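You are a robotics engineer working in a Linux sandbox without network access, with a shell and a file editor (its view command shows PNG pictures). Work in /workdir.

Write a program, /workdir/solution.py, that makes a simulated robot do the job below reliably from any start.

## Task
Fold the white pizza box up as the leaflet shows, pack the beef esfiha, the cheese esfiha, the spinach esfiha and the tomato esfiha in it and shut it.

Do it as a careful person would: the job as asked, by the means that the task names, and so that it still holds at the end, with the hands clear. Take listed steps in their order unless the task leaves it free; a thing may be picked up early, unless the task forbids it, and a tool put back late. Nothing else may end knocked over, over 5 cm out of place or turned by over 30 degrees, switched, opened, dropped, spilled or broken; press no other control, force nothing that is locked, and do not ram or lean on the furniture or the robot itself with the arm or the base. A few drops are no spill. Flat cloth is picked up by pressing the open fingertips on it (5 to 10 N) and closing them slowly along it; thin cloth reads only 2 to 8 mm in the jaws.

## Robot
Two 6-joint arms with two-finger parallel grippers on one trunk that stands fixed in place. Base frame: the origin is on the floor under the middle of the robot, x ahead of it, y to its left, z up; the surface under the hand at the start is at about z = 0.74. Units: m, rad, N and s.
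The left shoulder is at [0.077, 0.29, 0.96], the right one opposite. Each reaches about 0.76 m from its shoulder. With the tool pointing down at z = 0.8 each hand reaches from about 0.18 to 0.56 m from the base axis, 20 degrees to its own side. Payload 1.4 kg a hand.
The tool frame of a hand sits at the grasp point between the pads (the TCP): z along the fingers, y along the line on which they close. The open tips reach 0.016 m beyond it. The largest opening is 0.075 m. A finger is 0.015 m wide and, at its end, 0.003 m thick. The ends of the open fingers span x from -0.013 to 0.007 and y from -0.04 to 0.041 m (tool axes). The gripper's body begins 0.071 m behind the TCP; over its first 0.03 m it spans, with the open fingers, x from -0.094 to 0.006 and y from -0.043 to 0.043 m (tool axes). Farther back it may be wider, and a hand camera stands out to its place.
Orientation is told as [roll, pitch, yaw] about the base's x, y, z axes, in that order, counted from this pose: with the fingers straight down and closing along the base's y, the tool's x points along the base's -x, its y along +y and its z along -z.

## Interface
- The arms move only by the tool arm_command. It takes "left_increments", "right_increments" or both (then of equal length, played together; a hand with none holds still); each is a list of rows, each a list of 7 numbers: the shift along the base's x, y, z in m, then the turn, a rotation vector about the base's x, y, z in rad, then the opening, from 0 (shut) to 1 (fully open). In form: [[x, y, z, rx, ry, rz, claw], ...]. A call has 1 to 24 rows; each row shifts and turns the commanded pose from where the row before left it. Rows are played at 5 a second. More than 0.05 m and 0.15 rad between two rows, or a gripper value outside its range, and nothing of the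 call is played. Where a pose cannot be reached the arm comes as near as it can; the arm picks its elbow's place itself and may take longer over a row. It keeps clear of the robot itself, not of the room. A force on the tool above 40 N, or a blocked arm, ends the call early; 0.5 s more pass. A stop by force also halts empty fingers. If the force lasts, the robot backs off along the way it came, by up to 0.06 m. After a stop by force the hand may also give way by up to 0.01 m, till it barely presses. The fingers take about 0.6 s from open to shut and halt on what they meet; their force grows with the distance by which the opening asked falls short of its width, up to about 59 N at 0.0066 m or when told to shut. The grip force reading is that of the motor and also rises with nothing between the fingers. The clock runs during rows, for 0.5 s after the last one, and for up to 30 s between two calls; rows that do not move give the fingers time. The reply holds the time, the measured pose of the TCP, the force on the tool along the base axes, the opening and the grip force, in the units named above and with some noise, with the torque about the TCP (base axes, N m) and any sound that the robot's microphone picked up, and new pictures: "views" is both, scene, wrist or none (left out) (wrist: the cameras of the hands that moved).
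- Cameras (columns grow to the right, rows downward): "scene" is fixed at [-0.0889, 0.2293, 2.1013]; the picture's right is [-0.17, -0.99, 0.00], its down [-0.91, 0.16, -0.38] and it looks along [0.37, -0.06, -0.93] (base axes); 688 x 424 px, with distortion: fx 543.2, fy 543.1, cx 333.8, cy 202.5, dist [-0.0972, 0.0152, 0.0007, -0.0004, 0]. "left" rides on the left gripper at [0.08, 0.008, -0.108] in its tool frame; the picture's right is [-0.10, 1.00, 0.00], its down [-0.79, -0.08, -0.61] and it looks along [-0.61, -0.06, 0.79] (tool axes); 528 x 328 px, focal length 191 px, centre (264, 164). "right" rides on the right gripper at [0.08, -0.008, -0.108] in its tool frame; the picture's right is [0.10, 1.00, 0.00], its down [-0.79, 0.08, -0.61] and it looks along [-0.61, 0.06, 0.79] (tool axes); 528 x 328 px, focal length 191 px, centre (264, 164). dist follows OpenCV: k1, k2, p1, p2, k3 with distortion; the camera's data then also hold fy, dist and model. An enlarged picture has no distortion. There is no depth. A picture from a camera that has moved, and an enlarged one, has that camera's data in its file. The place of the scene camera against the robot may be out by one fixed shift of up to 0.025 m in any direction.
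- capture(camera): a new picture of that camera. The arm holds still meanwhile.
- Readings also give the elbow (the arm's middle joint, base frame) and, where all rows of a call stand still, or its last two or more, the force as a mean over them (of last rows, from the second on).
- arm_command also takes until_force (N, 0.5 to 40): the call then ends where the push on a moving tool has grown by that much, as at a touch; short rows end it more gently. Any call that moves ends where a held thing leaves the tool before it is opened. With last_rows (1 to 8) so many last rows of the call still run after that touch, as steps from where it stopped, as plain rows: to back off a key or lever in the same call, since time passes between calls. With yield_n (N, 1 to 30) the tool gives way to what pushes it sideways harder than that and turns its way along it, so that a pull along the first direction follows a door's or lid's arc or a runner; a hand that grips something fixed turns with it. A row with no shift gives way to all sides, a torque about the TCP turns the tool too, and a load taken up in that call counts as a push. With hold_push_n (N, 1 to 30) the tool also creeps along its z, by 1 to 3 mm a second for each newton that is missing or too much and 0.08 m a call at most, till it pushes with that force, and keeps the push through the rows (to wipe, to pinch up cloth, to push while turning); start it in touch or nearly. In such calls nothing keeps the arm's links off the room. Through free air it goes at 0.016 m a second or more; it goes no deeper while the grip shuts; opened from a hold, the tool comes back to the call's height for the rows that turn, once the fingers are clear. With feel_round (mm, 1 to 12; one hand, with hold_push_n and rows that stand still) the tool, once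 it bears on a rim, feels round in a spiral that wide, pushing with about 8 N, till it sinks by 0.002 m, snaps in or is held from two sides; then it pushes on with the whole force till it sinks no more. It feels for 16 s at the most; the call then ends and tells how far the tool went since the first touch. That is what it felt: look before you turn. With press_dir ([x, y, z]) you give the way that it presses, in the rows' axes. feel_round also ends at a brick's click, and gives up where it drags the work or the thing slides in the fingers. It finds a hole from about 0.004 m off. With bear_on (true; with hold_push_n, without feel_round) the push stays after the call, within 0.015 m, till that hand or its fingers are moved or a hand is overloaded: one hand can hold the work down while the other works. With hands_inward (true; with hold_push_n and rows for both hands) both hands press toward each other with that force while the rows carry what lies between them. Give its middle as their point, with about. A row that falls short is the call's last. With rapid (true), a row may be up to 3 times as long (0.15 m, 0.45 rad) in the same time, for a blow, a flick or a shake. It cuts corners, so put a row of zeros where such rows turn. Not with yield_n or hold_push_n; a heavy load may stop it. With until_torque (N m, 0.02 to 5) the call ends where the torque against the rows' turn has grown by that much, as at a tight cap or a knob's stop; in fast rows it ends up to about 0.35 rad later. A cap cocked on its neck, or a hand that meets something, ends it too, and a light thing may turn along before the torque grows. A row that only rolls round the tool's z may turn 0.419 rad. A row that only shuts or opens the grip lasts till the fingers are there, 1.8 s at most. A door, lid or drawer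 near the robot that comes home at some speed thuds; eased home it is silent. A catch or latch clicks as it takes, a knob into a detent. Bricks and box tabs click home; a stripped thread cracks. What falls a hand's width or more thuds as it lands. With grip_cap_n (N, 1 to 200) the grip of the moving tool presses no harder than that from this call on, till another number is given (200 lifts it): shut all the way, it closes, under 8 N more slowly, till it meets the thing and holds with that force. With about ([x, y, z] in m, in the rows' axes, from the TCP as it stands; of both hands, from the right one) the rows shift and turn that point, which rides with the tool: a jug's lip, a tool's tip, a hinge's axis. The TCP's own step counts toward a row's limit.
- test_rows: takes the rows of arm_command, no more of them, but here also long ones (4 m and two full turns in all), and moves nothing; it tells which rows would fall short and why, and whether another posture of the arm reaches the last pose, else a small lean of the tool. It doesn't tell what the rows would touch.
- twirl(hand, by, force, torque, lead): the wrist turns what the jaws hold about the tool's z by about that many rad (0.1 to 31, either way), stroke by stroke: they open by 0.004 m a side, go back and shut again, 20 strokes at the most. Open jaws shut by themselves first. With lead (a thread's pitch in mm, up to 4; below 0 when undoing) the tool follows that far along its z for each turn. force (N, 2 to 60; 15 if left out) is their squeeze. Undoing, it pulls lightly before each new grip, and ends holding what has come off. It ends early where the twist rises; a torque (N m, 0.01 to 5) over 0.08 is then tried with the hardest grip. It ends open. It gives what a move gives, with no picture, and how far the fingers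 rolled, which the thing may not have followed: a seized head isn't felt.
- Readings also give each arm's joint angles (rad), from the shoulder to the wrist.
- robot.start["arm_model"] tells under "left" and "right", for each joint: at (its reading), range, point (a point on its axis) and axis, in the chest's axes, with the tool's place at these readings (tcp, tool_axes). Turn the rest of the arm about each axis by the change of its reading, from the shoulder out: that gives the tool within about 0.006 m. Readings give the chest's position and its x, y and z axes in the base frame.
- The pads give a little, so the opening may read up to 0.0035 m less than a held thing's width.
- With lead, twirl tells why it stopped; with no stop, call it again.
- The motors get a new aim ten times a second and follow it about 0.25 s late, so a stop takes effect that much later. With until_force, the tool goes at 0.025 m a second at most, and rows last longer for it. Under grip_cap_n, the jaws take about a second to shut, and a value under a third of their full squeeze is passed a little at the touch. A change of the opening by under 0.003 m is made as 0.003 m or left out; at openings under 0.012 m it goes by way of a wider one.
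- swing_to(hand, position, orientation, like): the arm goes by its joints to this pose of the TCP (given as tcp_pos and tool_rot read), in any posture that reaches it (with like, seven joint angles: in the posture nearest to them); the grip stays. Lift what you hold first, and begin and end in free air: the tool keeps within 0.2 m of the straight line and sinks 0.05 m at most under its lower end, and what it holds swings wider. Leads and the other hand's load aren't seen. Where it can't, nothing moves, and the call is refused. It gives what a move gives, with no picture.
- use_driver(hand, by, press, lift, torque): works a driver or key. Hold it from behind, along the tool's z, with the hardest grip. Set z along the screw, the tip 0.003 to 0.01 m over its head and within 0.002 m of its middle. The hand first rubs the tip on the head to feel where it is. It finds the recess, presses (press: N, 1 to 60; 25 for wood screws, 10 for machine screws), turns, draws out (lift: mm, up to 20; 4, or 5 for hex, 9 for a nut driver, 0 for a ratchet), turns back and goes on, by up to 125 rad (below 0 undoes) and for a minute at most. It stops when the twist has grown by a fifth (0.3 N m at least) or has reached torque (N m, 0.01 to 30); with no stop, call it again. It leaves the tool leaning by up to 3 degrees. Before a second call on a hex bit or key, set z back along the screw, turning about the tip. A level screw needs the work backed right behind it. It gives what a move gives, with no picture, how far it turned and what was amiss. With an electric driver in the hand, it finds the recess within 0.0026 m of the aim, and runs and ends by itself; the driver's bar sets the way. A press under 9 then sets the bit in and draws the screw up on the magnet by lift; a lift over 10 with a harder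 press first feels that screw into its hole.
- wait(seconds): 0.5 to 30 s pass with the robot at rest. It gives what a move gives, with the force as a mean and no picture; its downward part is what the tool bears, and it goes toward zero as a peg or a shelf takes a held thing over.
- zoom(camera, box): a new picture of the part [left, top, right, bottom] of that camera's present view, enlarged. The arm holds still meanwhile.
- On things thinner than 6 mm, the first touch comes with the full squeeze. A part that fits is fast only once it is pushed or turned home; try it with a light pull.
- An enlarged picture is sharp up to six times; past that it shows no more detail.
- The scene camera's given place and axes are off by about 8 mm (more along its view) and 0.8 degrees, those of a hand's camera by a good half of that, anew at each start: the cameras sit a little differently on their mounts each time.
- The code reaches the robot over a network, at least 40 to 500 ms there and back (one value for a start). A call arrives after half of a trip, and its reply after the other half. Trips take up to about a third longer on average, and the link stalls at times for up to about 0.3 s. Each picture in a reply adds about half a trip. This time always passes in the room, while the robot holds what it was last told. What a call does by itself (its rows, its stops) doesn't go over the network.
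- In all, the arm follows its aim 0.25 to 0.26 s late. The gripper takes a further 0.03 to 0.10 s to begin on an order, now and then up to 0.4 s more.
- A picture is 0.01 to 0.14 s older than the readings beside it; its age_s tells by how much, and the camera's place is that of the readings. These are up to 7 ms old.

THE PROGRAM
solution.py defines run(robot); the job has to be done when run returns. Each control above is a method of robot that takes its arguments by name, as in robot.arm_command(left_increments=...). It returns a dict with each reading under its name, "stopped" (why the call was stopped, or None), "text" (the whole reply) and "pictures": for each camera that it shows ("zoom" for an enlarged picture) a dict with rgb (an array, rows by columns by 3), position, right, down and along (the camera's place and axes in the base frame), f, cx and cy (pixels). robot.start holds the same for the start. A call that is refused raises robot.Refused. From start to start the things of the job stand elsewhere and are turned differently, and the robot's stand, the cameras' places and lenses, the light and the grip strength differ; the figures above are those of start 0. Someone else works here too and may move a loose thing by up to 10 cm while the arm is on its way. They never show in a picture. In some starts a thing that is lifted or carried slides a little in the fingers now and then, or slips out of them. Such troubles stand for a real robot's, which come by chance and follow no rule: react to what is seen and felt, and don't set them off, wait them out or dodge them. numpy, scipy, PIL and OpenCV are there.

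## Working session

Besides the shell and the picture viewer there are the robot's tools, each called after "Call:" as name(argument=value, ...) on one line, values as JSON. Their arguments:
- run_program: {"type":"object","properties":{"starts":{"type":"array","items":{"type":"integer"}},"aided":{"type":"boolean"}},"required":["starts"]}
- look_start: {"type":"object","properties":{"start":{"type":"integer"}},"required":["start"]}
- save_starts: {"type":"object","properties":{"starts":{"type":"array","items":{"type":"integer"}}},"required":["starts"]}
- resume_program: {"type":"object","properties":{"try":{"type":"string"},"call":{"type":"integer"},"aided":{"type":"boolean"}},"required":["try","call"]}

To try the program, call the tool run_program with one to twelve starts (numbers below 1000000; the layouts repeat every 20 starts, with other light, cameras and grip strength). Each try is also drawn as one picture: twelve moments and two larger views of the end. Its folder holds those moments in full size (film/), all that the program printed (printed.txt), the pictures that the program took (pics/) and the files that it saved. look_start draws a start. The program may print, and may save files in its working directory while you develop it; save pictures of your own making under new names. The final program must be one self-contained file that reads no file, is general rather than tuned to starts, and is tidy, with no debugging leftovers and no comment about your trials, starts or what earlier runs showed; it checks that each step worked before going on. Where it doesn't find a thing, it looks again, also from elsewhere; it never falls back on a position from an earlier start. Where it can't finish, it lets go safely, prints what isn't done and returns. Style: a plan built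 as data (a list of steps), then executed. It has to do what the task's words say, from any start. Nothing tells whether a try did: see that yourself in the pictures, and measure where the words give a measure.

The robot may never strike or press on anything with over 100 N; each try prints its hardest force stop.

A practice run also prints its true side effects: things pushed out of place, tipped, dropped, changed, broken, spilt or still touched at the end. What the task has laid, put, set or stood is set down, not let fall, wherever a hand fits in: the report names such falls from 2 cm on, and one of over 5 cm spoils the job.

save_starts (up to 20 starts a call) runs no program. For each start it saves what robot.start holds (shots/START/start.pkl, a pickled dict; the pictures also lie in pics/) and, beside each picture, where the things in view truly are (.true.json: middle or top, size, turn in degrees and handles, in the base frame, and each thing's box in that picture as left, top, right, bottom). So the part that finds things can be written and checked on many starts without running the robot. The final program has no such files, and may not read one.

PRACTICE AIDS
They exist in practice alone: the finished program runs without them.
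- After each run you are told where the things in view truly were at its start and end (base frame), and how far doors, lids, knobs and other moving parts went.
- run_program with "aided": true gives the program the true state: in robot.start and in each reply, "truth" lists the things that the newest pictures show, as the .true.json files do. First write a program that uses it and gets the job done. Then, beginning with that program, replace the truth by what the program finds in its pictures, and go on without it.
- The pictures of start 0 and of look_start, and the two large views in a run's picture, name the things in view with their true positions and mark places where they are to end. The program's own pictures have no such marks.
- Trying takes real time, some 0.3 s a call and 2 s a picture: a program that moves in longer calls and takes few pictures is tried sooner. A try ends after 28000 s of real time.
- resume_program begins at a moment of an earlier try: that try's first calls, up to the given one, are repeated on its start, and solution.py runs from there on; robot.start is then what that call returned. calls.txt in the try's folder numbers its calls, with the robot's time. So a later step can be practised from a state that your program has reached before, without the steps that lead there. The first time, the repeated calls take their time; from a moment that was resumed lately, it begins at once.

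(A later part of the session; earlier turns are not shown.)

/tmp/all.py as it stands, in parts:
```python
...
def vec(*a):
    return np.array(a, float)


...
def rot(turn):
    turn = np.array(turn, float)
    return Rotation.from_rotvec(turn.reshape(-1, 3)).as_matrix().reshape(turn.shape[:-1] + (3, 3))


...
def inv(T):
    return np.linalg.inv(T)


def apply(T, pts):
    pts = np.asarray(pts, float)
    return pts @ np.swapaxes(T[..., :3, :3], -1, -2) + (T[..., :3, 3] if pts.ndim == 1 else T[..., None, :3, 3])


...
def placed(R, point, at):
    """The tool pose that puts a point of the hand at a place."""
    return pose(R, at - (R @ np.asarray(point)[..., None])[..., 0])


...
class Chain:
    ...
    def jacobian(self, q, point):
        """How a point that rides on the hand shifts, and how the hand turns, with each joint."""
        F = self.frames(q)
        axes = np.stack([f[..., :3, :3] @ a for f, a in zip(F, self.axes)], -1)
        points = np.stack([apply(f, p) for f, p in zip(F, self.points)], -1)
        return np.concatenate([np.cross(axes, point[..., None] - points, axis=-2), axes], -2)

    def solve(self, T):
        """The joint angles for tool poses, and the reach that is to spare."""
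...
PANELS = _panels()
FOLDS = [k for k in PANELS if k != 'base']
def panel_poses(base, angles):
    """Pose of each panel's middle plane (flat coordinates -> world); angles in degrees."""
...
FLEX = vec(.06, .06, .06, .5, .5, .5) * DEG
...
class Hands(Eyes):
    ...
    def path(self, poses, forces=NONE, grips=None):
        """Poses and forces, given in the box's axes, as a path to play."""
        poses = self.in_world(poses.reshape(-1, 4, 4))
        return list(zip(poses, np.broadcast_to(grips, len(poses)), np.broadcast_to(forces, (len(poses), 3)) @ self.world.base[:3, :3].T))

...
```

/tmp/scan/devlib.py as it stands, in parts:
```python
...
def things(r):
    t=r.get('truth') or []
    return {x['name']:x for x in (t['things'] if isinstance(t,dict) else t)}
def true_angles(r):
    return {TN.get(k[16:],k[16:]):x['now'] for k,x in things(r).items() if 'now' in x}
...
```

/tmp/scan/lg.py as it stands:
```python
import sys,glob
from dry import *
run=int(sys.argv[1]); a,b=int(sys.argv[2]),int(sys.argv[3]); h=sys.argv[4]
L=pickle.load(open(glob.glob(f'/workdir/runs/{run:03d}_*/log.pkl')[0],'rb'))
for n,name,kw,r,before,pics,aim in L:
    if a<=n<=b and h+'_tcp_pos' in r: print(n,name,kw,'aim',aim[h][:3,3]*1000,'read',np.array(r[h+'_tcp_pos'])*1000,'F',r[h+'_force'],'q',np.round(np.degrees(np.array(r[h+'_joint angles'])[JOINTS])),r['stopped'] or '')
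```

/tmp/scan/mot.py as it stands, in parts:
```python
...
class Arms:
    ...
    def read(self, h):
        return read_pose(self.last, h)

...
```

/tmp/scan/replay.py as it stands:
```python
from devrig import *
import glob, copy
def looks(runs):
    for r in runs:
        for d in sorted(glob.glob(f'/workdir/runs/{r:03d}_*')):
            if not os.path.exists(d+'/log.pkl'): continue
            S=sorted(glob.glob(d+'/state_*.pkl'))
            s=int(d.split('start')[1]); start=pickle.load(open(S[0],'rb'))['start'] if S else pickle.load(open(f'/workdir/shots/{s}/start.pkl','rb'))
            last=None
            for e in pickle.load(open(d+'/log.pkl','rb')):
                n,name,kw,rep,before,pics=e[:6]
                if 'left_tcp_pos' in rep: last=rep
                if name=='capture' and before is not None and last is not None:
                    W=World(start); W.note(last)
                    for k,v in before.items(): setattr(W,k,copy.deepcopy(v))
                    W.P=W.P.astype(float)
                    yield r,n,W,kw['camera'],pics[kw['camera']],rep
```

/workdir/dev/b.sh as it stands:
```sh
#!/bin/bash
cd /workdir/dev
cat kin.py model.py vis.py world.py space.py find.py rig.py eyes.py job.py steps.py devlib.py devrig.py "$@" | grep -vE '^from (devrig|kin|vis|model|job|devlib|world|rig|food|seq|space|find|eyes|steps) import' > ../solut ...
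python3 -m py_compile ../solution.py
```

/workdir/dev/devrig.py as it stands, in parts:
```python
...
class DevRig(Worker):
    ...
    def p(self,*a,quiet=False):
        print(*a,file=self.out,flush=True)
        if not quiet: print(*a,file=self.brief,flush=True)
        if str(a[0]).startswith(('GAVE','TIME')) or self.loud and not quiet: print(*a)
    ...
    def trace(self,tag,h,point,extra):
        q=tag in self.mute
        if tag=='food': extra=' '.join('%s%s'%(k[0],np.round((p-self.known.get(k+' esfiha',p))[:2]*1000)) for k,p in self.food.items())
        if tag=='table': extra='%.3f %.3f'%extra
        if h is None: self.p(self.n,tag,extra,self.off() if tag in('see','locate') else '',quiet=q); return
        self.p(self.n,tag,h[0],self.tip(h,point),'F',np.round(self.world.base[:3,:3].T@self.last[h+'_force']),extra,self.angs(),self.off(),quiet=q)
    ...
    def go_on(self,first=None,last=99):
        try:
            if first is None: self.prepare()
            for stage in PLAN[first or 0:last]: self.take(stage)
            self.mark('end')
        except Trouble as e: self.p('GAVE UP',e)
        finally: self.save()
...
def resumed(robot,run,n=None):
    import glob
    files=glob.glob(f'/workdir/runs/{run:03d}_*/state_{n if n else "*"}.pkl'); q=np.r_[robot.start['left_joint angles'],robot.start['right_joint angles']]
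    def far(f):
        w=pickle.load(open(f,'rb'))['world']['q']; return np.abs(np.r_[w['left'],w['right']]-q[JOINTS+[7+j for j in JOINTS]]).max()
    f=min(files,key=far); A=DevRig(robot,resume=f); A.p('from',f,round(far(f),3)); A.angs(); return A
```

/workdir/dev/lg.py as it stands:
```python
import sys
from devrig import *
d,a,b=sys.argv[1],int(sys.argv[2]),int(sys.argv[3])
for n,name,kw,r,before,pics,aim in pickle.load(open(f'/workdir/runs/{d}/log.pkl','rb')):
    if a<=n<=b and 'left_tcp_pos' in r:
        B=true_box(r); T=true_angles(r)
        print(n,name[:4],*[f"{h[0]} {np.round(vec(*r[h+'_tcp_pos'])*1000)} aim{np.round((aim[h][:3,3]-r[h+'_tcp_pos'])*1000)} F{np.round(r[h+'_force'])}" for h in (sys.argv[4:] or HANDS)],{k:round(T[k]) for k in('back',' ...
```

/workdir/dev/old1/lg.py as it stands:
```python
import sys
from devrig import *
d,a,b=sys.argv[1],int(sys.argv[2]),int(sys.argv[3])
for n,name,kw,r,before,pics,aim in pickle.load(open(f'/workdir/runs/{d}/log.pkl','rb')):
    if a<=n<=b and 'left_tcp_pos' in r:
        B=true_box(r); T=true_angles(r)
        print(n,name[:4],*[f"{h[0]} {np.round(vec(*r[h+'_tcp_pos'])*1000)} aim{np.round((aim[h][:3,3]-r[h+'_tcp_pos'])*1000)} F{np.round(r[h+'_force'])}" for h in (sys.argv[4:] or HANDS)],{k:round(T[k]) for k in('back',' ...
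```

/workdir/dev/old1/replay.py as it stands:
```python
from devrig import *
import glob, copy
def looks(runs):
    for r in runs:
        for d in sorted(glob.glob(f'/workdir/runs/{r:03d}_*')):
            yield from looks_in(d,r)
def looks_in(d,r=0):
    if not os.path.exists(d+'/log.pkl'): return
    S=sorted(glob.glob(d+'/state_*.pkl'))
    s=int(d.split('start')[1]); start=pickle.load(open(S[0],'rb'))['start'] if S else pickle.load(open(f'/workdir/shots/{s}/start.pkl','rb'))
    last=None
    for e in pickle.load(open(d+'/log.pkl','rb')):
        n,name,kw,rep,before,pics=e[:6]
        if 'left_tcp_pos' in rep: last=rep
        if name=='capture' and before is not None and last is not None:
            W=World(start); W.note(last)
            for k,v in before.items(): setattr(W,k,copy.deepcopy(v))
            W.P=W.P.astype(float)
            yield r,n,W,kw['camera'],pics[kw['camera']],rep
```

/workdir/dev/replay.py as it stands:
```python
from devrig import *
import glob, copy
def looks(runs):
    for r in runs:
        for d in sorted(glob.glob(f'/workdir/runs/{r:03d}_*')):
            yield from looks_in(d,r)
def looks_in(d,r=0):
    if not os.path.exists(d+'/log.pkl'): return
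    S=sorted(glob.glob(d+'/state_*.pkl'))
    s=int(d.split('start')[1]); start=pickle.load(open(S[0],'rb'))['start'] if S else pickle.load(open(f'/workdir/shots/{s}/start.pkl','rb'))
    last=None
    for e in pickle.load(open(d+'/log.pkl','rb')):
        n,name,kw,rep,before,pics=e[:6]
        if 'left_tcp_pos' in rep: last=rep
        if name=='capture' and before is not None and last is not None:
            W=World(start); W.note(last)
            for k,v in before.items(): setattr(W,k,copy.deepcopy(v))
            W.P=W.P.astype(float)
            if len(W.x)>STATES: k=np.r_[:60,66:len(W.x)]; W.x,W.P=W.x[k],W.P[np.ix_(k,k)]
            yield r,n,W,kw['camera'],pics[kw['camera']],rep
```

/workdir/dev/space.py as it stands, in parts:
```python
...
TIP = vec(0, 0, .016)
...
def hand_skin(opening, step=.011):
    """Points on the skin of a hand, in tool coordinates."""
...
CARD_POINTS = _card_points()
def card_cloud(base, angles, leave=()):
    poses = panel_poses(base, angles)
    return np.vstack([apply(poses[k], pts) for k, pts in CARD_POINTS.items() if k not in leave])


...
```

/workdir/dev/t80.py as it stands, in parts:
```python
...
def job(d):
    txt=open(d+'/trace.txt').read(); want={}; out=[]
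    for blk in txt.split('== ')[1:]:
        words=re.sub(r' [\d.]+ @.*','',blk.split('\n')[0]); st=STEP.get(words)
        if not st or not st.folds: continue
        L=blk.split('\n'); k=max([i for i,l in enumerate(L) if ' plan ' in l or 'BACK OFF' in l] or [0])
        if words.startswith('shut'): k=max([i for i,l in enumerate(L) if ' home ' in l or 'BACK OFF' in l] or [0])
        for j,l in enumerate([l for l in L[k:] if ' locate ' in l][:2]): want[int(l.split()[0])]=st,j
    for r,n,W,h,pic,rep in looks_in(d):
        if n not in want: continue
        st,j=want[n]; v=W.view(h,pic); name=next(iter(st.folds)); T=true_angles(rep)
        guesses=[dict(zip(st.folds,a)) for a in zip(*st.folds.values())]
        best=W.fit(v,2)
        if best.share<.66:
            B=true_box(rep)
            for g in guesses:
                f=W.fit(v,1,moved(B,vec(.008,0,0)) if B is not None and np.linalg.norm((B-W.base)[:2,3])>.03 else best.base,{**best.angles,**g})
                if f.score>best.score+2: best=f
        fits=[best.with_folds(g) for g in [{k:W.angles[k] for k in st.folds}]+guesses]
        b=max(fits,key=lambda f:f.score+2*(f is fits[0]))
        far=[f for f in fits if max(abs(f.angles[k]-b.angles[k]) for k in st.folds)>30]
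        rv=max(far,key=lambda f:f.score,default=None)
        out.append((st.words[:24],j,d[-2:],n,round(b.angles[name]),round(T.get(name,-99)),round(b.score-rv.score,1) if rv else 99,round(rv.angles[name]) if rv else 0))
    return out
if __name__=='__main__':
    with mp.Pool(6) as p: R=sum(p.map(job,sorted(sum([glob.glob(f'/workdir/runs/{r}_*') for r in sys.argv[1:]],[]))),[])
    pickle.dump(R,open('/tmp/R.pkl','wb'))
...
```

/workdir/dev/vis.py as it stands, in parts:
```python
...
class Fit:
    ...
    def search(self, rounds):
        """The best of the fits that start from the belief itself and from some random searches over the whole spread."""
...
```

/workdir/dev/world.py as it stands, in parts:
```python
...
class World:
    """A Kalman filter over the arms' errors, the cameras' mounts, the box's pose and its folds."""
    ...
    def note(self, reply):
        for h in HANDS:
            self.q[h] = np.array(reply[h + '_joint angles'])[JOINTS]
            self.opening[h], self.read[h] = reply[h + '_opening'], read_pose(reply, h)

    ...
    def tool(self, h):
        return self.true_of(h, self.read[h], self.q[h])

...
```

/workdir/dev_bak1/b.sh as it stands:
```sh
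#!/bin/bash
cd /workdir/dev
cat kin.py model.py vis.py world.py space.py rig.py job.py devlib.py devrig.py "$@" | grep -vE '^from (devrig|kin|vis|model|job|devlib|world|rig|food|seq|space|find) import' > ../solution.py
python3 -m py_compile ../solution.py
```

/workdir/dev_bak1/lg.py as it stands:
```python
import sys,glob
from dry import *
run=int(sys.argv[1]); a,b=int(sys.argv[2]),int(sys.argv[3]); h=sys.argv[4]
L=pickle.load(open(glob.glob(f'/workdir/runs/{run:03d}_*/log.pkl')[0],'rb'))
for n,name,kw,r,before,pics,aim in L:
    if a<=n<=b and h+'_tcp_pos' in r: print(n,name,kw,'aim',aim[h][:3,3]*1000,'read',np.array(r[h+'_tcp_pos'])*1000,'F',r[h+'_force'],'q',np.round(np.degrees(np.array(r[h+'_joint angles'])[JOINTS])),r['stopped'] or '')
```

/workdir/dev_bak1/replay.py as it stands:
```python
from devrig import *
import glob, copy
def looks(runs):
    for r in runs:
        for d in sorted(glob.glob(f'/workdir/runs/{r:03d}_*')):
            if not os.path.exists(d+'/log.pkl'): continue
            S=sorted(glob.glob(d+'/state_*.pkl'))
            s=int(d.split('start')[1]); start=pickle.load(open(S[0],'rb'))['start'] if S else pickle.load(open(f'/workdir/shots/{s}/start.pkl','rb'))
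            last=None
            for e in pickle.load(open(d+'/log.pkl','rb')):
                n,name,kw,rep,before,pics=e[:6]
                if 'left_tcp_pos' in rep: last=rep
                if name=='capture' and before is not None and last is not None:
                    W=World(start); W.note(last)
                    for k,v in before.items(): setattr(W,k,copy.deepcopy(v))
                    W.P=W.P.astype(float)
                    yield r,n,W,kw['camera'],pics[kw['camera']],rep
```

```bash
cd /workdir/dev && python3 -c "
import numpy as np; np.set_printoptions(precision=2,suppress=True,linewidth=200)
a,b=np.load('/tmp/ref.npy'),np.load('/tmp/new.npy'); print(np.nanmax(np.abs(a-b),1)); print(a[10,:18]); print(b[10,:18])
from replay import *
print([n for i,(r,n,*_) in enumerate(looks_in('/workdir/runs/082_start22')) if i%5==0])"; grep -n "" /workdir/runs/082_start22/brief.txt | sed -n 30,60p | cut -c1-160
```

```text
[ 0.    0.    0.01  0.    0.01  0.    0.    0.    0.02  0.   18.2   0.    0.    0.    0.    0.  ]
[ 15.37  45.67 349.43 125.08  91.03  83.81  97.65 -12.56   0.33  -0.    91.41  90.    89.    -0.    88.27  90.    88.13  93.23]
[  4.12  39.07 353.31 124.26  91.19  83.61  97.4    2.97 -17.87  -0.    91.32  90.    89.06   0.    88.5   90.    88.06  93.1 ]
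[4, 25, 46, 66, 87, 136, 194, 228, 263, 337, 406, 453, 482, 527, 559, 596]
30:252 plan ('left', [0.17, 30.0], array([  1.,   0., -10., 164.]), array([  -0.1, -125. ])) 
31:264 pinched l [110.9 134.6  28.1] F [-3.  1.  2.] 2.2 bearF=-23 [11.7 -0.9 -0.6]
32:275 box [367. 129.  -0.] [12.   0.5 -0.5] bearF=90(-2)
33:== roll the front wall over the ears 0.2 @275 582s
34:275 plan (0.16305063325970998, array([ 0.,  1.,  5., 15.,  0.]), array([-0.6, 39.3])) 
35:HEARD 324 heard: click, click
36:332 box [370. 128.   0.] [14.2  1.7  0.2] sideN=89(+2) top=81(+2) inner=98(-1) front=90(+2)
37:== fold in the far wing 0.9 @332 658s
38:332 plan ('left', [0.92], array([ 10.,   1.,   5., -15.]), array([ -9.5, 208.8])) 
39:370 box [371. 129.   1.] [13.9  1.4 -0.1] 
40:== fold in the near wing 1.6 @370 724s
41:370 plan ('left', [1.6], array([10.,  0.,  5., 15.]), array([ -1. , 220.8])) 
42:STOP 397 stopped in row 1 (right hand): the arm was blocked; the commanded pose is now the measured
43:397 BACK OFF stopped in row 1 (right hand): the arm was blocked; the commanded pose is now th
44:MOVED 401 white pizza [-15. -45.   4.]
45:MOVED 402 white pizza [ -7. -11.  -5.]
46:406 box [354.  76.   2.] [17.1 -0.5  0.4] wingF=93(+0)
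47:410 box [348.  73.   1.] [11.  -3.  -0.5] wingN=1(+88)
48:== raise the back wall and the lid 1.0 @410 800s
49:410 plan (0.9578928582074275, array([  0.,   0.,  10., -15.]), array([  5.5, -27.1])) 
50:449 box [351.  76.   1.] [13.2 -0.3 -0.1] wingN=1(+86) lid=9(-2) back=33(+1)
51:== fold in the flap 0.5 @449 870s
52:449 plan ('left', [0.46, 30.0], array([  1.,  30.,   0., 130.]), array([-0.1, -0. ])) 
53:461 pinched l [  0.5 285.8 158.8] F [-0.  0. -1.] 2.2  [13.1 -0.6 -0.3]
54:472 box [352.  77.   1.] [14.2 -0.  -0.1] wingN=1(+86) flap=68(-4) back=25(+1)
55:== pack the beef esfiha 0.1 @472 926s
56:476 plan (array([ 24., -10., -10.]), 0.19) 
57:482 shift [-0.6 -0.6  0.   0.   0.   0. ] 
58:489 gripped r [  92.3 -221.1    7.8] F [0. 0. 0.] (51.4, 5.7)  [14.2 -0.2 -0.4]
59:499 box [354.  78.   1.] [15.9  1.2 -0.2] wingN=1(+86)
60:== pack the cheese esfiha 0.2 @499 966s
```

```bash
cd /workdir/dev && cat > e30.py <<'P'
def run(robot):
    A=resumed(robot,82); A.loud=True; A.go_on(3,5)
P
./b.sh e30.py; python3 lg.py /workdir/runs/082_start22 388 402 2>&1 | cut -c1-200 | head -40
```

```text
Traceback (most recent call last):
  File "/workdir/dev/lg.py", line 4, in <module>
    for n,name,kw,r,before,pics,aim in pickle.load(open(f'/workdir/runs/{d}/log.pkl','rb')):
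                                                   ~~~~^^^^^^^^^^^^^^^^^^^^^^^^^^^^^^^^^^^
FileNotFoundError: [Errno 2] No such file or directory: '/workdir/runs//workdir/runs/082_start22/log.pkl'
```

Call:
resume_program(try="082_start22", call=370, aided=true)

```text
start 22: the program ran to its end; ended at 826 s after 83 calls; force stops 0; side effects: none; picture: runs/083_start22/film.png
truly, at the start (base frame, m): white pizza box middle [0.276, 0.16, 0.741], turned 9.0 degrees; beef esfiha middle [0.431, -0.145, 0.752], turned 109.0 degrees; white pizza box inside top [0.276, 0.161, 0.743], turned 9.0 degrees; cheese esfiha middle [0.385, -0.22, 0.752], turned 179.0 degrees; spinach esfiha middle [0.302, -0.19, 0.752], turned -111.0 degrees; tomato esfiha middle [0.256, -0.265, 0.752], turned -41.0 degrees; white pizza box front wall middle [0.296, 0.041, 0.741], turned to -0.0 degrees (shut 90.0, open 0.0); white pizza box wall top middle [0.3, 0.014, 0.741], turned to -0.0 degrees (shut 90.0, open 0.0); white pizza box inner wall middle [0.305, -0.013, 0.741], turned to 0.0 degrees (shut 90.0, open 0.0); esfiha tray middle [0.344, -0.205, 0.744], turned 109.0 degrees; white pizza box left front ear middle [0.182, 0.02, 0.741], turned to -0.0 degrees (shut 90.0, open 0.0); white pizza box right front ear middle [0.41, 0.058, 0.741], turned to -0.0 degrees (shut 90.0, open 0.0); white pizza box left side middle [0.162, 0.141, 0.741], turned to 0.0 degrees (shut 90.0, open 0.0); white pizza box right side middle [0.39, 0.179, 0.741], turned to 0.0 degrees (shut 90.0, open 0.0); white pizza box back wall middle [0.256, 0.279, 0.741], turned to -0.0 degrees (shut 90.0, open 0.0); white pizza box right back ear middle [0.37, 0.297, 0.741], turned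 to 0.0 degrees (shut 90.0, open 0.0)
truly, at the end (base frame, m): white pizza box middle [0.351, 0.115, 0.741], turned 1.0 degrees; beef esfiha middle [0.431, -0.145, 0.752], turned 109.0 degrees; white pizza box inside top [0.351, 0.117, 0.743], turned 1.0 degrees; cheese esfiha middle [0.385, -0.22, 0.752], turned 179.0 degrees; spinach esfiha middle [0.302, -0.19, 0.752], turned -111.0 degrees; tomato esfiha middle [0.256, -0.265, 0.752], turned -41.0 degrees; white pizza box left lid wing middle [0.26, 0.306, 0.847], turned to 88.8 degrees (shut 90.0, open 0.0); white pizza box lid middle [0.347, 0.318, 0.831], turned to 9.0 degrees (shut 90.0, open 0.0); white pizza box lid flap middle [0.345, 0.399, 0.908], turned to 0.7 degrees (shut 90.0, open 0.0); white pizza box left back ear middle [0.284, 0.207, 0.766], turned to 90.0 degrees (shut 90.0, open 0.0); white pizza box right lid wing middle [0.433, 0.309, 0.847], turned to 93.2 degrees (shut 90.0, open 0.0); white pizza box back wall middle [0.349, 0.232, 0.755], turned to 34.3 degrees (shut 90.0, open 0.0); white pizza box left side middle [0.259, 0.113, 0.766], turned to 88.7 degrees (shut 90.0, open 0.0); white pizza box right back ear middle [0.414, 0.21, 0.766], turned to 90.0 degrees (shut 90.0, open 0.0); white pizza box wall top middle [0.353, 0.022, 0.79], turned to 80.8 degrees (shut 90.0, open 0.0); white pizza box right side middle [0.443, 0.117, 0.766], turned to 88.8 degrees (shut 90.0, open 0.0)
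truly, parts that move: white pizza box front wall turns from 90 (shut) to 0 (open) degrees: -0 at the start, -2 to 90.6 on the way, 89.5 at the end; white pizza box wall top turns from 90 (shut) to 0 (open) degrees: -0 at the start, -0.3 to 97.6 on the way, 80.8 at the end; white pizza box inner wall turns from 90 (shut) to 0 (open) degrees: 0 at the start, 0 to 109.3 on the way, 98.2 at the end; white pizza box left front ear turns from 90 (shut) to 0 (open) degrees: -0 at the start, -25.1 to 160.4 on the way, 89.6 at the end; white pizza box right front ear turns from 90 (shut) to 0 (open) degrees: -0 at the start, -28.5 to 155.8 on the way, 89.6 at the end; white pizza box left side turns from 90 (shut) to 0 (open) degrees: 0 at the start, 0 to 145.2 on the way, 88.7 at the end; white pizza box right side turns from 90 (shut) to 0 (open) degrees: 0 at the start, 0 to 146.9 on the way, 88.8 at the end; white pizza box back wall turns from 90 (shut) to 0 (open) degrees: -0 at the start, -0.5 to 90.5 on the way, 34.3 at the end
== fold in the near wing 1.6 @370 2s
370 plan ('left', [1.6], array([10.,  0.,  5., 15.]), array([ -1. , 220.8])) 
MOVED 406 white pizza [ 1.  0. 12.]
MOVED 407 white pizza [ -6. -13. -12.]
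415 box [364. 118.   1.] [12.9  2.9  0. ] wingN=89(+3) wingF=93(+0)
== raise the back wall and the lid 0.8 @415 128s
415 plan (0.8487111821991946, array([-40.,   0.,  10., -15.]), array([ 20. , -23.5])) 
453 box [364. 115.   1.] [12.5 -0.2 -0.3] lid=9(-1) back=34(+0)
== end @453 217s
TIME 217 cpu 31 sim 826 {'arm_command': 171, 'wait': 10, 'capture': 4}
```

```bash
cd /workdir/dev && cut -c1-170 ../runs/083_start22/trace.txt | head -50; cat lg.py; python3 lg.py 083_start22 396 410 left | cut -c1-200; sed -n '/^== fold in the near wing/,/^== raise/p' ../runs/082_start22/trace.txt | cut -c1-170
```

```text
from /workdir/runs/082_start22/state_370.pkl 0.0
== fold in the near wing 1.6 @370 2s
370 plan ('left', [1.6], array([10.,  0.,  5., 15.]), array([ -1. , 220.8])) 
376 see (0.96, 28) [13.9  1.4 -0.2]
379 felt r [  5.1 218.8   3.5] F [-3. -6.  8.] [8.  6.7 0.4] wingF=93 [12.6  1.8 -0.2]
382 see (0.96, 46) [12.6  1.8 -0.2]
389 felt l [-142.2  249.2    1.2] F [3. 2. 3.] [20.   6.5  0.5]  [12.9  2.1 -0.3]
390 in l [-132.5  247.4    0.9] F [-18.  -0.  -1.]  wingN=2 [13.1  1.8 -0.1]
391 prise l [-132.5  247.3    2.7] F [-10.   2.  -2.] [-5.9  1.3  0.5] wingN=5 [13.1  1.6 -0.1]
392 prise l [-132.8  247.3    3.1] F [-13.   1.  -4.] [-6.2  1.3 -0.1]  [13.1  1.6 -0.1]
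393 prise l [-132.7  247.3    3.1] F [-15.   1.  -3.] [-6.1  1.3 -0.5]  [13.1  1.6 -0.1]
394 prise l [-131.   247.8    4.1] F [-13.   5.  -1.] [-4.4  1.8  0.5] wingN=7 [13.1  1.6 -0.1]
395 prise l [-130.5  248.3    7.4] F [-13.   4.  -4.] [-4.3  2.3 -0.2] wingN=11 [13.1  1.6 -0.1]
396 prise l [-129.7  248.5   10.8] F [-16.   2.  -4.] [-4.4  2.5 -0.8] wingN=16 [13.4  1.6 -0. ]
397 prise l [-127.6  248.8   16.3] F [-12.   4.  -4.] [-3.9  2.8  0. ] wingN=25 [13.4  1.6 -0. ]
398 prise l [-125.4  248.4   21. ] F [-15.   2.  -1.] [-3.7  2.4  0.4] wingN=32 [13.4  1.6 -0. ]
399 prise l [-123.7  248.3   23.7] F [-13.   1.  -1.] [-4.2  2.3 -0.4] wingN=37 [13.4  1.6 -0. ]
402 over l [-56.9 246.7  12.9] F [-2. -2.  6.]  wingN=160 [13.3  1.3  0.4]
403 over l [-56.7 246.3  12.7] F [-0. -1.  4.]  inner=98 [13.3  1.3  0.4]
MOVED 406 white pizza [ 1.  0. 12.]
MOVED 407 white pizza [ -6. -13. -12.]
411 locate (0.7, 71, 1.1) [18.5 14.3  0.2]
415 locate (0.8, 71, 27.9) [14.4  3.7  0.1]
415 box [364. 118.   1.] [12.9  2.9  0. ] wingN=89(+3) wingF=93(+0)
== raise the back wall and the lid 0.8 @415 128s
415 plan (0.8487111821991946, array([-40.,   0.,  10., -15.]), array([ 20. , -23.5])) 
419 see (0.71, 56) [12.8  2.9  0.1]
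423 felt r [ 25.6 -25.3   4.1] F [-4. -4.  9.] [12.   8.4  0.3] wingN=89 [13.5  2.  -0.3]
426 see (0.71, 57) [13.5  2.  -0.3]
431 felt l [-36.7 378.    2.2] F [2. 0. 8.] [12.   7.8  1.8]  [13.7  1.9 -0.4]
432 in l [-36.  367.2   1.7] F [2. 6. 5.]   [13.8  1.7 -0.4]
433 prise l [-36.  367.    2.5] F [ 2.  9. -1.] [ 4.   0.3 -0.5]  [13.8  1.7 -0.4]
434 prise l [-36.1 367.3   3.3] F [-0.  6. -2.] [ 3.9  0.6 -1.2]  [13.9  2.  -0.6]
435 prise l [-36.2 367.1   4.4] F [-0.  8. -1.] [ 3.8  0.4 -0.6]  [13.9  2.  -0.6]
436 prise l [-36.9 367.1   6.5] F [-1.  6.  0.] [3.1 0.4 1.5]  [13.9  2.  -0.6]
437 rise l [-40.2 331.2  19. ] F [-4.  1.  1.] [-1. -1.]  [13.9  2.  -0.6]
438 rise l [-35.3 330.6  34.4] F [-1. -2.  1.] [-4.  2.] lid=2 [13.9  2.  -0.6]
439 rise l [-35.1 325.7  35.9] F [ 1.  3. -1.] [-1. -1.]  [13.9  2.  -0.6]
440 rise l [-35.5 318.1  75.1] F [ 1.  2. -2.] [1. 0.] lid=7 [13.9  2.  -0.6]
441 rise l [-35.1 292.8 137.5] F [-1.  1. -1.] [-0. -1.] flap=2 lid=14 [13.9  2.  -0.6]
442 rise l [-35.3 254.4 192.5] F [1. 3. 1.] [-0. -0.]  [13.9  2.  -0.6]
443 rise l [-34.8 203.3 234. ] F [2. 3. 1.] [-0. -1.]  [13.9  2.  -0.6]
444 rise l [-34.1 143.1 261.3] F [2. 3. 1.] [-1. -0.] back=61 [13.9  1.9 -0.6]
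445 rise l [-34.9  79.  272.4] F [3. 2. 1.] [-1.  1.] back=77 [13.9  1.9 -0.6]
446 rise l [-35.   14.8 266.9] F [ 0. -0.  2.] [-1.  1.] back=90 [13.9  1.9 -0.6]
447 rise l [-35.1 -31.2 245.6] F [-0.  2.  2.] [ 1. -1.]  [13.9  1.9 -0.6]
453 locate (0.73, 102, 67.2) [13.9  1.9 -0.8]
453 box [364. 115.   1.] [12.5 -0.2 -0.3] lid=9(-1) back=34(+0)
== end @453 217s
TIME 217 cpu 31 sim 826 {'arm_command': 171, 'wait': 10, 'capture': 4}
import sys
from devrig import *
d,a,b=sys.argv[1],int(sys.argv[2]),int(sys.argv[3])
for n,name,kw,r,before,pics,aim in pickle.load(open(f'/workdir/runs/{d}/log.pkl','rb')):
    if a<=n<=b and 'left_tcp_pos' in r:
        B=true_box(r); T=true_angles(r)
        print(n,name[:4],*[f"{h[0]} {np.round(vec(*r[h+'_tcp_pos'])*1000)} aim{np.round((aim[h][:3,3]-r[h+'_tcp_pos'])*1000)} F{np.round(r[h+'_force'])}" for h in (sys.argv[4:] or HANDS)],{k:round(T[k]) for k in('back','lid') if k in T},(r['stopped'] or '')[:20])
396 arm_ l [267. 379. 768.] aim[52.  8. 10.] F[-16.   1.  -4.] {'back': 0, 'lid': 0} 
397 arm_ l [269. 380. 774.] aim[52. 10.  8.] F[-12.   4.  -4.] {'back': 0, 'lid': 0} 
398 arm_ l [272. 380. 778.] aim[51. 11.  7.] F[-15.   1.  -1.] {'back': 0, 'lid': 0} 
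399 arm_ l [273. 380. 781.] aim[52. 11.  7.] F[-13.   1.  -1.] {'back': 0, 'lid': 0} 
400 arm_ l [253. 375. 781.] aim[-1.  0.  0.] F[-1. -2. -0.] {'back': 0, 'lid': 0} 
401 arm_ l [252. 366. 761.] aim[-1. -2.  1.] F[-0.  0.  2.] {'back': 0, 'lid': 0} 
402 arm_ l [306. 370. 769.] aim[ 7. 11. -6.] F[-2. -2.  6.] {'back': 0, 'lid': 0} 
403 wait l [307. 369. 769.] aim[ 7. 11. -6.] F[-0. -1.  4.] {'back': 0, 'lid': 0} 
404 arm_ l [269. 365. 786.] aim[-0.  1. -1.] F[1. 0. 0.] {'back': 0, 'lid': 0} 
405 arm_ l [268. 366. 821.] aim[ 1. -0. -1.] F[ 0. -0. -3.] {'back': 0, 'lid': 0} 
406 arm_ l [268. 366. 821.] aim[ 1. -0. -1.] F[ 1. -0. -1.] {'back': 0, 'lid': 0} 
407 arm_ l [268. 366. 822.] aim[ 0. -1. -1.] F[ 0. -1. -0.] {'back': 0, 'lid': 0} 
408 arm_ l [268. 366. 822.] aim[ 0. -1. -1.] F[ 0. -1. -1.] {'back': 0, 'lid': 0} 
409 arm_ l [331. 212. 941.] aim[-0.  2. -1.] F[-1.  1. -0.] {'back': 0, 'lid': 0} 
410 wait l [331. 212. 941.] aim[-0.  2. -1.] F[-2. -0.  0.] {'back': 0, 'lid': 0} 
== fold in the near wing 1.6 @370 724s
370 plan ('left', [1.6], array([10.,  0.,  5., 15.]), array([ -1. , 220.8])) 
376 see (0.96, 28) [13.9  1.4 -0.2]
380 felt r [  6.  218.8   4.4] F [-2. -3. 10.] [12.   9.8  0.2] wingF=93 [12.5  1.8 -0.2]
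383 see (0.97, 46) [12.5  1.8 -0.2]
390 felt l [-141.9  249.     0.9] F [ 0. -1.  7.] [20.   8.1  0.3]  [12.8  2.  -0.3]
391 in l [-132.3  248.1    0.3] F [-18.  -1.   0.]  wingN=1 [13.3  1.5 -0.1]
392 prise l [-132.5  248.     2.6] F [-12.   1.  -3.] [-5.9  2.   0.5] wingN=4 [13.3  1.5 -0.1]
393 prise l [-132.6  247.9    2.6] F [-15.   2.  -1.] [-6.   1.9 -0.6]  [13.3  1.5 -0.1]
394 prise l [-132.7  248.     3.5] F [-11.   2.  -4.] [-6.1  2.  -0. ] wingN=6 [13.3  1.5 -0.1]
395 prise l [-131.4  248.4    3.8] F [-17.   2.   1.] [-4.8  2.4  0.2]  [13.3  1.5 -0.1]
396 prise l [-130.2  248.5    8.1] F [-16.   4.  -5.] [-4.   2.5  0.5] wingN=12 [13.3  1.5 -0.1]
STOP 397 stopped in row 1 (right hand): the arm was blocked; the commanded pose is now the measured
397 BACK OFF stopped in row 1 (right hand): the arm was blocked; the commanded pose is now th
MOVED 401 white pizza [-15. -45.   4.]
MOVED 402 white pizza [ -7. -11.  -5.]
406 locate (0.74, 71) [32.3 53.5 -0.1]
406 box [354.  76.   2.] [17.1 -0.5  0.4] wingF=93(+0)
410 locate (0.73, 48) [17.1 -0.5  0.4]
410 box [348.  73.   1.] [11.  -3.  -0.5] wingN=1(+88)
== raise the back wall and the lid 1.0 @410 800s
```

```bash
cd /workdir/dev && python3 lg.py 083_start22 376 409 right | cut -c1-100; python3 - <<'P'
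import pickle,sys
sys.path.insert(0,'/workdir/dev')
from devrig import *
L=pickle.load(open('/workdir/runs/083_start22/log.pkl','rb'))
for n,name,kw,r,before,pics,aim in L:
    if n in (380,400,405,406,407):
        print(n,r['right_tool_rot'],r['right_opening'],r['right_joint angles'],r['right_torque'],r['right_elbow'])
        T=things(r); print({k[16:]:(v['centre'],v.get('now')) for k,v in T.items() if 'box' in k and any(w in k for w in('lid','back wall'))})
P
ls ../runs/083_start22 ../runs/083_start22/pics | head -50
```

```text
377 arm_ r [360. 334. 756.] aim[ 1. -0.  0.] F[ 4.  8. -2.] {'back': 0, 'lid': 0} 
378 arm_ r [358. 330. 748.] aim[-2. -8. -9.] F[-4. -7.  5.] {'back': 0, 'lid': 0} 
379 arm_ r [358. 328. 746.] aim[ -8. -19. -24.] F[-3. -6.  8.] {'back': 0, 'lid': 0} 
380 arm_ r [354. 321. 727.] aim[-32. -75. -73.] F[-0. -0. 24.] {'back': 0, 'lid': 0} 
381 wait r [354. 321. 727.] aim[-32. -74. -73.] F[-1. -2. 24.] {'back': 0, 'lid': 0} 
383 arm_ r [356. 321. 727.] aim[-33. -74. -73.] F[-2. -3. 23.] {'back': 0, 'lid': 0} 
384 arm_ r [356. 321. 727.] aim[-33. -74. -73.] F[-0. -2. 24.] {'back': 0, 'lid': 0} 
385 arm_ r [356. 321. 727.] aim[-33. -74. -73.] F[-2. -2. 23.] {'back': 0, 'lid': 0} 
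386 arm_ r [356. 321. 727.] aim[-33. -74. -73.] F[-1. -1. 24.] {'back': 0, 'lid': 0} 
387 arm_ r [356. 321. 727.] aim[-33. -74. -73.] F[-0. -2. 22.] {'back': 0, 'lid': 0} 
388 arm_ r [356. 321. 727.] aim[-33. -74. -73.] F[-1. -1. 23.] {'back': 0, 'lid': 0} 
389 arm_ r [356. 321. 727.] aim[-33. -74. -73.] F[-2. -2. 24.] {'back': 0, 'lid': 0} 
390 arm_ r [346. 324. 726.] aim[-65. -74. -77.] F[ 9. -1. 24.] {'back': 0, 'lid': 0} 
391 arm_ r [346. 324. 726.] aim[-65. -74. -76.] F[ 8. -2. 24.] {'back': 0, 'lid': 0} 
392 arm_ r [346. 324. 726.] aim[-65. -74. -76.] F[10. -2. 24.] {'back': 0, 'lid': 0} 
393 arm_ r [346. 324. 726.] aim[-65. -74. -76.] F[10. -2. 25.] {'back': 0, 'lid': 0} 
394 arm_ r [346. 324. 726.] aim[-65. -74. -76.] F[ 9. -0. 22.] {'back': 0, 'lid': 0} 
395 arm_ r [347. 324. 726.] aim[-66. -74. -76.] F[ 9. -2. 23.] {'back': 0, 'lid': 0} 
396 arm_ r [347. 324. 726.] aim[-66. -74. -76.] F[ 6. -6. 24.] {'back': 0, 'lid': 0} 
397 arm_ r [347. 324. 726.] aim[-66. -74. -77.] F[ 8. -3. 23.] {'back': 0, 'lid': 0} 
398 arm_ r [347. 324. 726.] aim[-66. -74. -77.] F[ 7. -3. 22.] {'back': 0, 'lid': 0} 
399 arm_ r [347. 324. 726.] aim[-66. -74. -77.] F[ 8. -3. 23.] {'back': 0, 'lid': 0} 
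400 arm_ r [358. 322. 729.] aim[-35. -76. -76.] F[-3. -4. 23.] {'back': 0, 'lid': 0} 
401 arm_ r [358. 322. 729.] aim[-35. -76. -76.] F[-2. -4. 24.] {'back': 0, 'lid': 0} 
402 arm_ r [354. 324. 729.] aim[-41. -76. -77.] F[ 1.  3. 22.] {'back': 0, 'lid': 0} 
403 wait r [353. 324. 729.] aim[-41. -76. -77.] F[ 1.  2. 23.] {'back': 0, 'lid': 0} 
404 arm_ r [356. 323. 730.] aim[-34. -77. -76.] F[ 1.  1. 23.] {'back': 0, 'lid': 0} 
405 arm_ r [357. 323. 730.] aim[-34. -76. -76.] F[-1. -2. 23.] {'back': 0, 'lid': 0} 
406 arm_ r [361. 331. 764.] aim[1. 2. 5.] F[-0.  1. -2.] {'back': 0, 'lid': 0} 
407 arm_ r [ 300. -400.  946.] aim[-47. -14.  11.] F[-3.  2. -1.] {'back': 0, 'lid': 0} 
408 arm_ r [ 254. -414.  957.] aim[-1.  1.  1.] F[ 1. -1.  1.] {'back': 0, 'lid': 0} 
409 arm_ r [ 253. -415.  957.] aim[-1.  1.  1.] F[ 2. -1.  0.] {'back': 0, 'lid': 0} 
380 [-0.794, -0.203, 3.014] 0.0 [1.096, 1.454, 0.0, 0.707, 0.244, 1.187, -1.682] [0.39, -0.27, 0.02] [0.1889, -0.0489, 0.991]
{'lid': ([0.35, 0.364, 0.741], 0.1), 'left lid wing': ([0.244, 0.364, 0.742], 0.2), 'right lid wing': ([0.436, 0.369, 0.76], 93.3), 'back wall': ([0.353, 0.248, 0.741], -0.1), 'lid flap': ([0.347, 0.475, 0.741], 0.1)}
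400 [-0.794, -0.201, 2.999] 0.0 [1.096, 1.461, 0.0, 0.681, 0.258, 1.197, -1.674] [0.39, -0.3, -0.03] [0.189, -0.0489, 0.9892]
{'lid': ([0.352, 0.365, 0.741], 0.1), 'left lid wing': ([0.246, 0.366, 0.746], 14.5), 'right lid wing': ([0.437, 0.37, 0.76], 93.3), 'back wall': ([0.354, 0.249, 0.741], -0.1), 'lid flap': ([0.349, 0.476, 0.741], 0.1)}
405 [-0.803, -0.202, 3.006] 0.0 [1.096, 1.456, 0.0, 0.698, 0.241, 1.19, -1.674] [0.36, -0.23, -0.06] [0.1892, -0.049, 0.9901]
{'lid': ([0.352, 0.365, 0.741], 0.1), 'left lid wing': ([0.265, 0.366, 0.76], 88.9), 'right lid wing': ([0.438, 0.37, 0.76], 93.2), 'back wall': ([0.354, 0.249, 0.741], -0.1), 'lid flap': ([0.35, 0.476, 0.741], 0.1)}
406 [-0.841, -0.194, 3.021] 0.0 [1.093, 1.403, 0.0, 0.691, 0.262, 1.182, -1.677] [0.06, 0.05, 0.0] [0.189, -0.0511, 1.0039]
{'lid': ([0.352, 0.364, 0.754], -0.0), 'left lid wing': ([0.263, 0.365, 0.761], 88.9), 'right lid wing': ([0.434, 0.369, 0.785], 93.2), 'back wall': ([0.355, 0.249, 0.754], -0.0), 'lid flap': ([0.349, 0.475, 0.754], 0.1)}
407 [0.066, -0.019, -0.133] 0.0 [-0.394, 0.122, 0.0, 1.829, 1.19, 1.501, -0.262] [-0.03, -0.06, -0.05] [0.108, -0.32, 1.2221]
{'left lid wing': ([0.259, 0.353, 0.76], 88.9), 'lid': ([0.347, 0.352, 0.741], 0.2), 'lid flap': ([0.345, 0.463, 0.742], 0.1), 'right lid wing': ([0.433, 0.356, 0.76], 93.2), 'back wall': ([0.349, 0.236, 0.742], -0.2)}
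../runs/083_start22:
brief.txt
calls.txt
film
film.png
log.pkl
pics
printed.txt
solution.py
state_370.pkl
state_415.pkl
state_453.pkl
trace.txt

../runs/083_start22/pics:
418_left.json
418_left.png
425_left.json
425_left.png
431_left.json
431_left.png
461_left.json
461_left.png
465_left.json
465_left.png
470_left.json
470_left.png
477_left.json
477_left.png
505_left.json
505_left.png
```

```bash
cd /workdir/dev && cat > t83.py <<'P'
from devrig import *
import sys
d,n0,h=sys.argv[1],int(sys.argv[2]),sys.argv[3]
import glob
S=pickle.load(open(sorted(glob.glob(f'/workdir/runs/{d}/state_*.pkl'))[0],'rb')); W=World(S['start'])
for k,v in S['world'].items(): setattr(W,k,v)
ang=dict(W.angles)
for n,name,kw,r,before,pics,aim in pickle.load(open(f'/workdir/runs/{d}/log.pkl','rb')):
    if before: W.x,W.base=before['x'],before['base']
    if 'left_tcp_pos' in r: W.note(r); ang.update(true_angles(r))
    if n==n0: break
T=W.tool(h); ch=W.chain[h]
J=ch.jacobian(ch.solve(T)[0],apply(T,TIP)); f=-vec(*r[h+'_force']); bend=-J@(FLEX*(f@J[:3])); T=placed(rot(bend[3:])@T[:3,:3],TIP,apply(T,TIP)+bend[:3])
L=inv(W.base)@T; print(np.round(L*[1,1,1,1000],2))
P=panel_poses(np.eye(4),ang); skin=hand_skin(round(W.opening[h],3),.004); pts=apply(L,skin)
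for k in PANELS:
    dd,i=cKDTree(apply(P[k],CARD_POINTS[k])).query(pts); j=dd.argmin()
    if dd[j]<.03: print(k,round(dd[j]*1000,1),'hand',skin[j]*1000,'box',pts[j]*1000)
P
python3 t83.py 083_start22 405 right; python3 t83.py 083_start22 379 right; ls ../runs/083_start22/film
```

```text
[[   1.    -0.2    0.     0.1]
 [  -0.1   -0.6    0.8  208.9]
 [  -0.1   -0.8   -0.6    9.8]
 [   0.     0.     0.  1000. ]]
base 26.7 hand [  8.   52.  -81.6] box [ -3.8 112.6  21.3]
back 9.2 hand [  8.  52. -62.] box [ -3.3 127.7   8.8]
lid 1.3 hand [3.9 3.3 9.6] box [  3.5 213.7   0.7]
sideN 27.9 hand [ -79.9   33.  -115.6] box [-87.3 110.4  68.9]
bearN 21.2 hand [-26.  52. -85.] box [-37.2 114.7  27.9]
wingN 14.4 hand [-72.6  31.1 -52.1] box [-78.2 159.4  28.9]
sideF 4.8 hand [ 104.4   22.  -111.9] box [95.8 94.7 50.7]
bearF 6.0 hand [ 104.4   22.  -109.1] box [95.9 96.8 48.9]
[[   1.    -0.2    0.    -3.4]
 [  -0.1   -0.6    0.8  205.4]
 [  -0.1   -0.8   -0.7    9.1]
 [   0.     0.     0.  1000. ]]
base 25.3 hand [  8.   52.  -77.3] box [ -6.7 112.5  19.5]
back 9.7 hand [  8.  52. -62.] box [ -6.4 124.2   9.5]
lid 0.5 hand [ 5.6  0.  12.7] box [  2.2 214.3   0.1]
sideN 25.2 hand [-75.1  52.  -85. ] box [-88.4 118.   35.8]
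bearN 17.3 hand [-18.4  52.  -85. ] box [-32.7 110.3  28.1]
wingN 26.0 hand [-74.7  52.  -62. ] box [-87.6 135.4  20.8]
sideF 2.4 hand [ 104.4   22.  -109.1] box [93.2 94.4 49.5]
bearF 4.1 hand [ 104.4   22.  -109.1] box [93.2 94.4 49.5]
00_0s.png
01_36s.png
02_62s.png
03_99s.png
04_126s.png
05_185s.png
06_245s.png
07_339s.png
08_442s.png
09_615s.png
10_726s.png
11_826s.png
```

View /workdir/runs/083_start22/film.png

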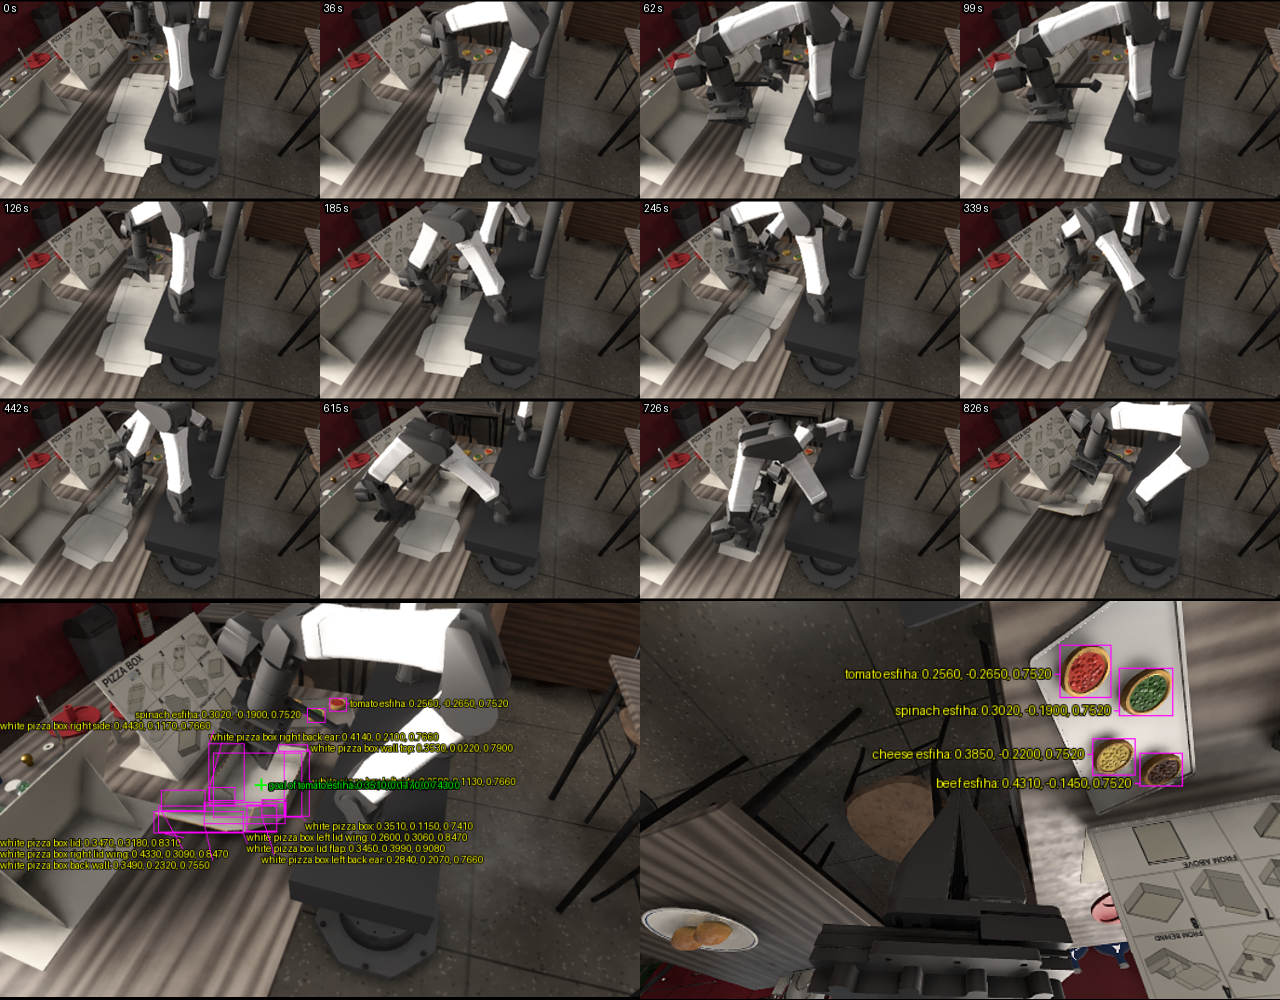

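```bash
cd /workdir/dev && cat > t84.py <<'P'
from devrig import *
import sys,glob,multiprocessing as mp
def job(d):
    out=[]; S=pickle.load(open(sorted(glob.glob(f'{d}/state_*.pkl'))[0],'rb')); W=World(S['start']); ang=dict.fromkeys(FOLDS,0.)
    txt=open(d+'/trace.txt').read(); want={}
    for blk in txt.split('== ')[1:]:
        words=re.sub(r' [\d.]+ @.*','',blk.split('\n')[0]); m=re.search(r'(\d+) felt (\w)',blk)
        if m and 'pack' not in words: want[int(m[1])+1]=words,{'l':'left','r':'right'}[m[2]],'BACK OFF' in blk,'MOVED' in blk[m.end():]
    for n,name,kw,r,before,pics,aim in pickle.load(open(f'{d}/log.pkl','rb')):
        if before: W.x,W.base=before['x'],before['base']
        if 'left_tcp_pos' in r: W.note(r); ang.update(true_angles(r))
        if n in want:
            words,h,bad,mv=want[n]; T=W.tool(h); ch=W.chain[h]
            J=ch.jacobian(ch.solve(T)[0],apply(T,TIP)); f=-vec(*r[h+'_force']); bend=-J@(FLEX*(f@J[:3])); T=placed(rot(bend[3:])@T[:3,:3],TIP,apply(T,TIP)+bend[:3])
            skin=hand_skin(0,.005); pts=apply(inv(W.base)@T,skin); c=card_cloud(np.eye(4),ang); c=c[c[:,2]>.008]
            if len(c):
                dd=cKDTree(c).query(pts)[0]; out.append((round(dd.min()*1000),words[-14:],d[-11:],n,np.round(skin[dd.argmin()]*1000),'BAD'*bad,'MOVED'*mv))
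    return out
if __name__=='__main__':
    with mp.Pool(2) as p: R=sum(p.map(job,sorted(sum([glob.glob(f'/workdir/runs/{r}_*') for r in sys.argv[1:]],[]))),[])
    R.sort(key=lambda r:r[0]); print(len(R),[r[0] for r in R][::8])
    for r in R[:30]: print(*r)
P
python3 t84.py 079 082
```

```text
272 [1, 6, 7, 8, 9, 11, 12, 13, 14, 15, 15, 16, 16, 16, 17, 18, 18, 19, 20, 21, 22, 24, 25, 26, 27, 27, 31, 32, 33, 35, 40, 45, 50, 63]
1  the near wing 079_start28 332 [  8. -38. -62.]  
2  the near wing 079_start31 344 [-91. -42. -62.]  
3  the near wing 079_start21 349 [-86. -35. -62.]  MOVED
3  the near wing 079_start49 340 [  8. -38. -67.]  
3 ll and the lid 082_start46 621 [-60. -25. -39.]  
5 ll and the lid 082_start22 419 [-60. -25. -39.]  
6 ll and the lid 079_start28 535 [-66. -29. -46.]  
6 ll and the lid 079_start39 424 [-63.   8. -40.]  
6 ll and the lid 079_start45 458 [-53. -27. -43.]  
6  the near wing 079_start50 621 [-77. -45. -62.] BAD 
6 ll and the lid 079_start52 506 [ -4. -35. -55.]  
6  the near wing 082_start22 381 [ 103.   22. -112.] BAD MOVED
7 ll and the lid 079_start42 620 [-72. -33. -52.]  
7 ll and the lid 079_start47 435 [  5.  49. -62.]  
7 ll and the lid 079_start53 418 [-72. -33. -52.]  
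7 ll and the lid 082_start25 425 [-63.   5. -39.]  
7  far front ear 082_start32 267 [  8.  52. -72.]  
7 ll and the lid 082_start32 466 [-69.  -1. -44.]  
7 ll and the lid 082_start43 448 [ -4. -35. -55.]  
7 ll and the lid 082_start57 480 [-63.   8. -40.]  
8 ll and the lid 079_start31 433 [-72. -33. -52.]  
8 ll and the lid 079_start49 428 [-72. -33. -52.]  
8  far front ear 079_start53 224 [  8.  52. -67.]  
8 ll and the lid 082_start40 430 [-72. -33. -52.]  
8 ll and the lid 082_start54 424 [-63.   8. -40.]  
8 ll and the lid 082_start55 468 [-63.   8. -40.]  
8 ll and the lid 082_start56 408 [-69.  -1. -44.]  
8 ll and the lid 082_start58 392 [-72. -33. -52.]  
9 ll and the lid 079_start21 439 [ -4. -35. -55.]  
9  over the ears 079_start31 281 [-60. -19. -38.]  
```

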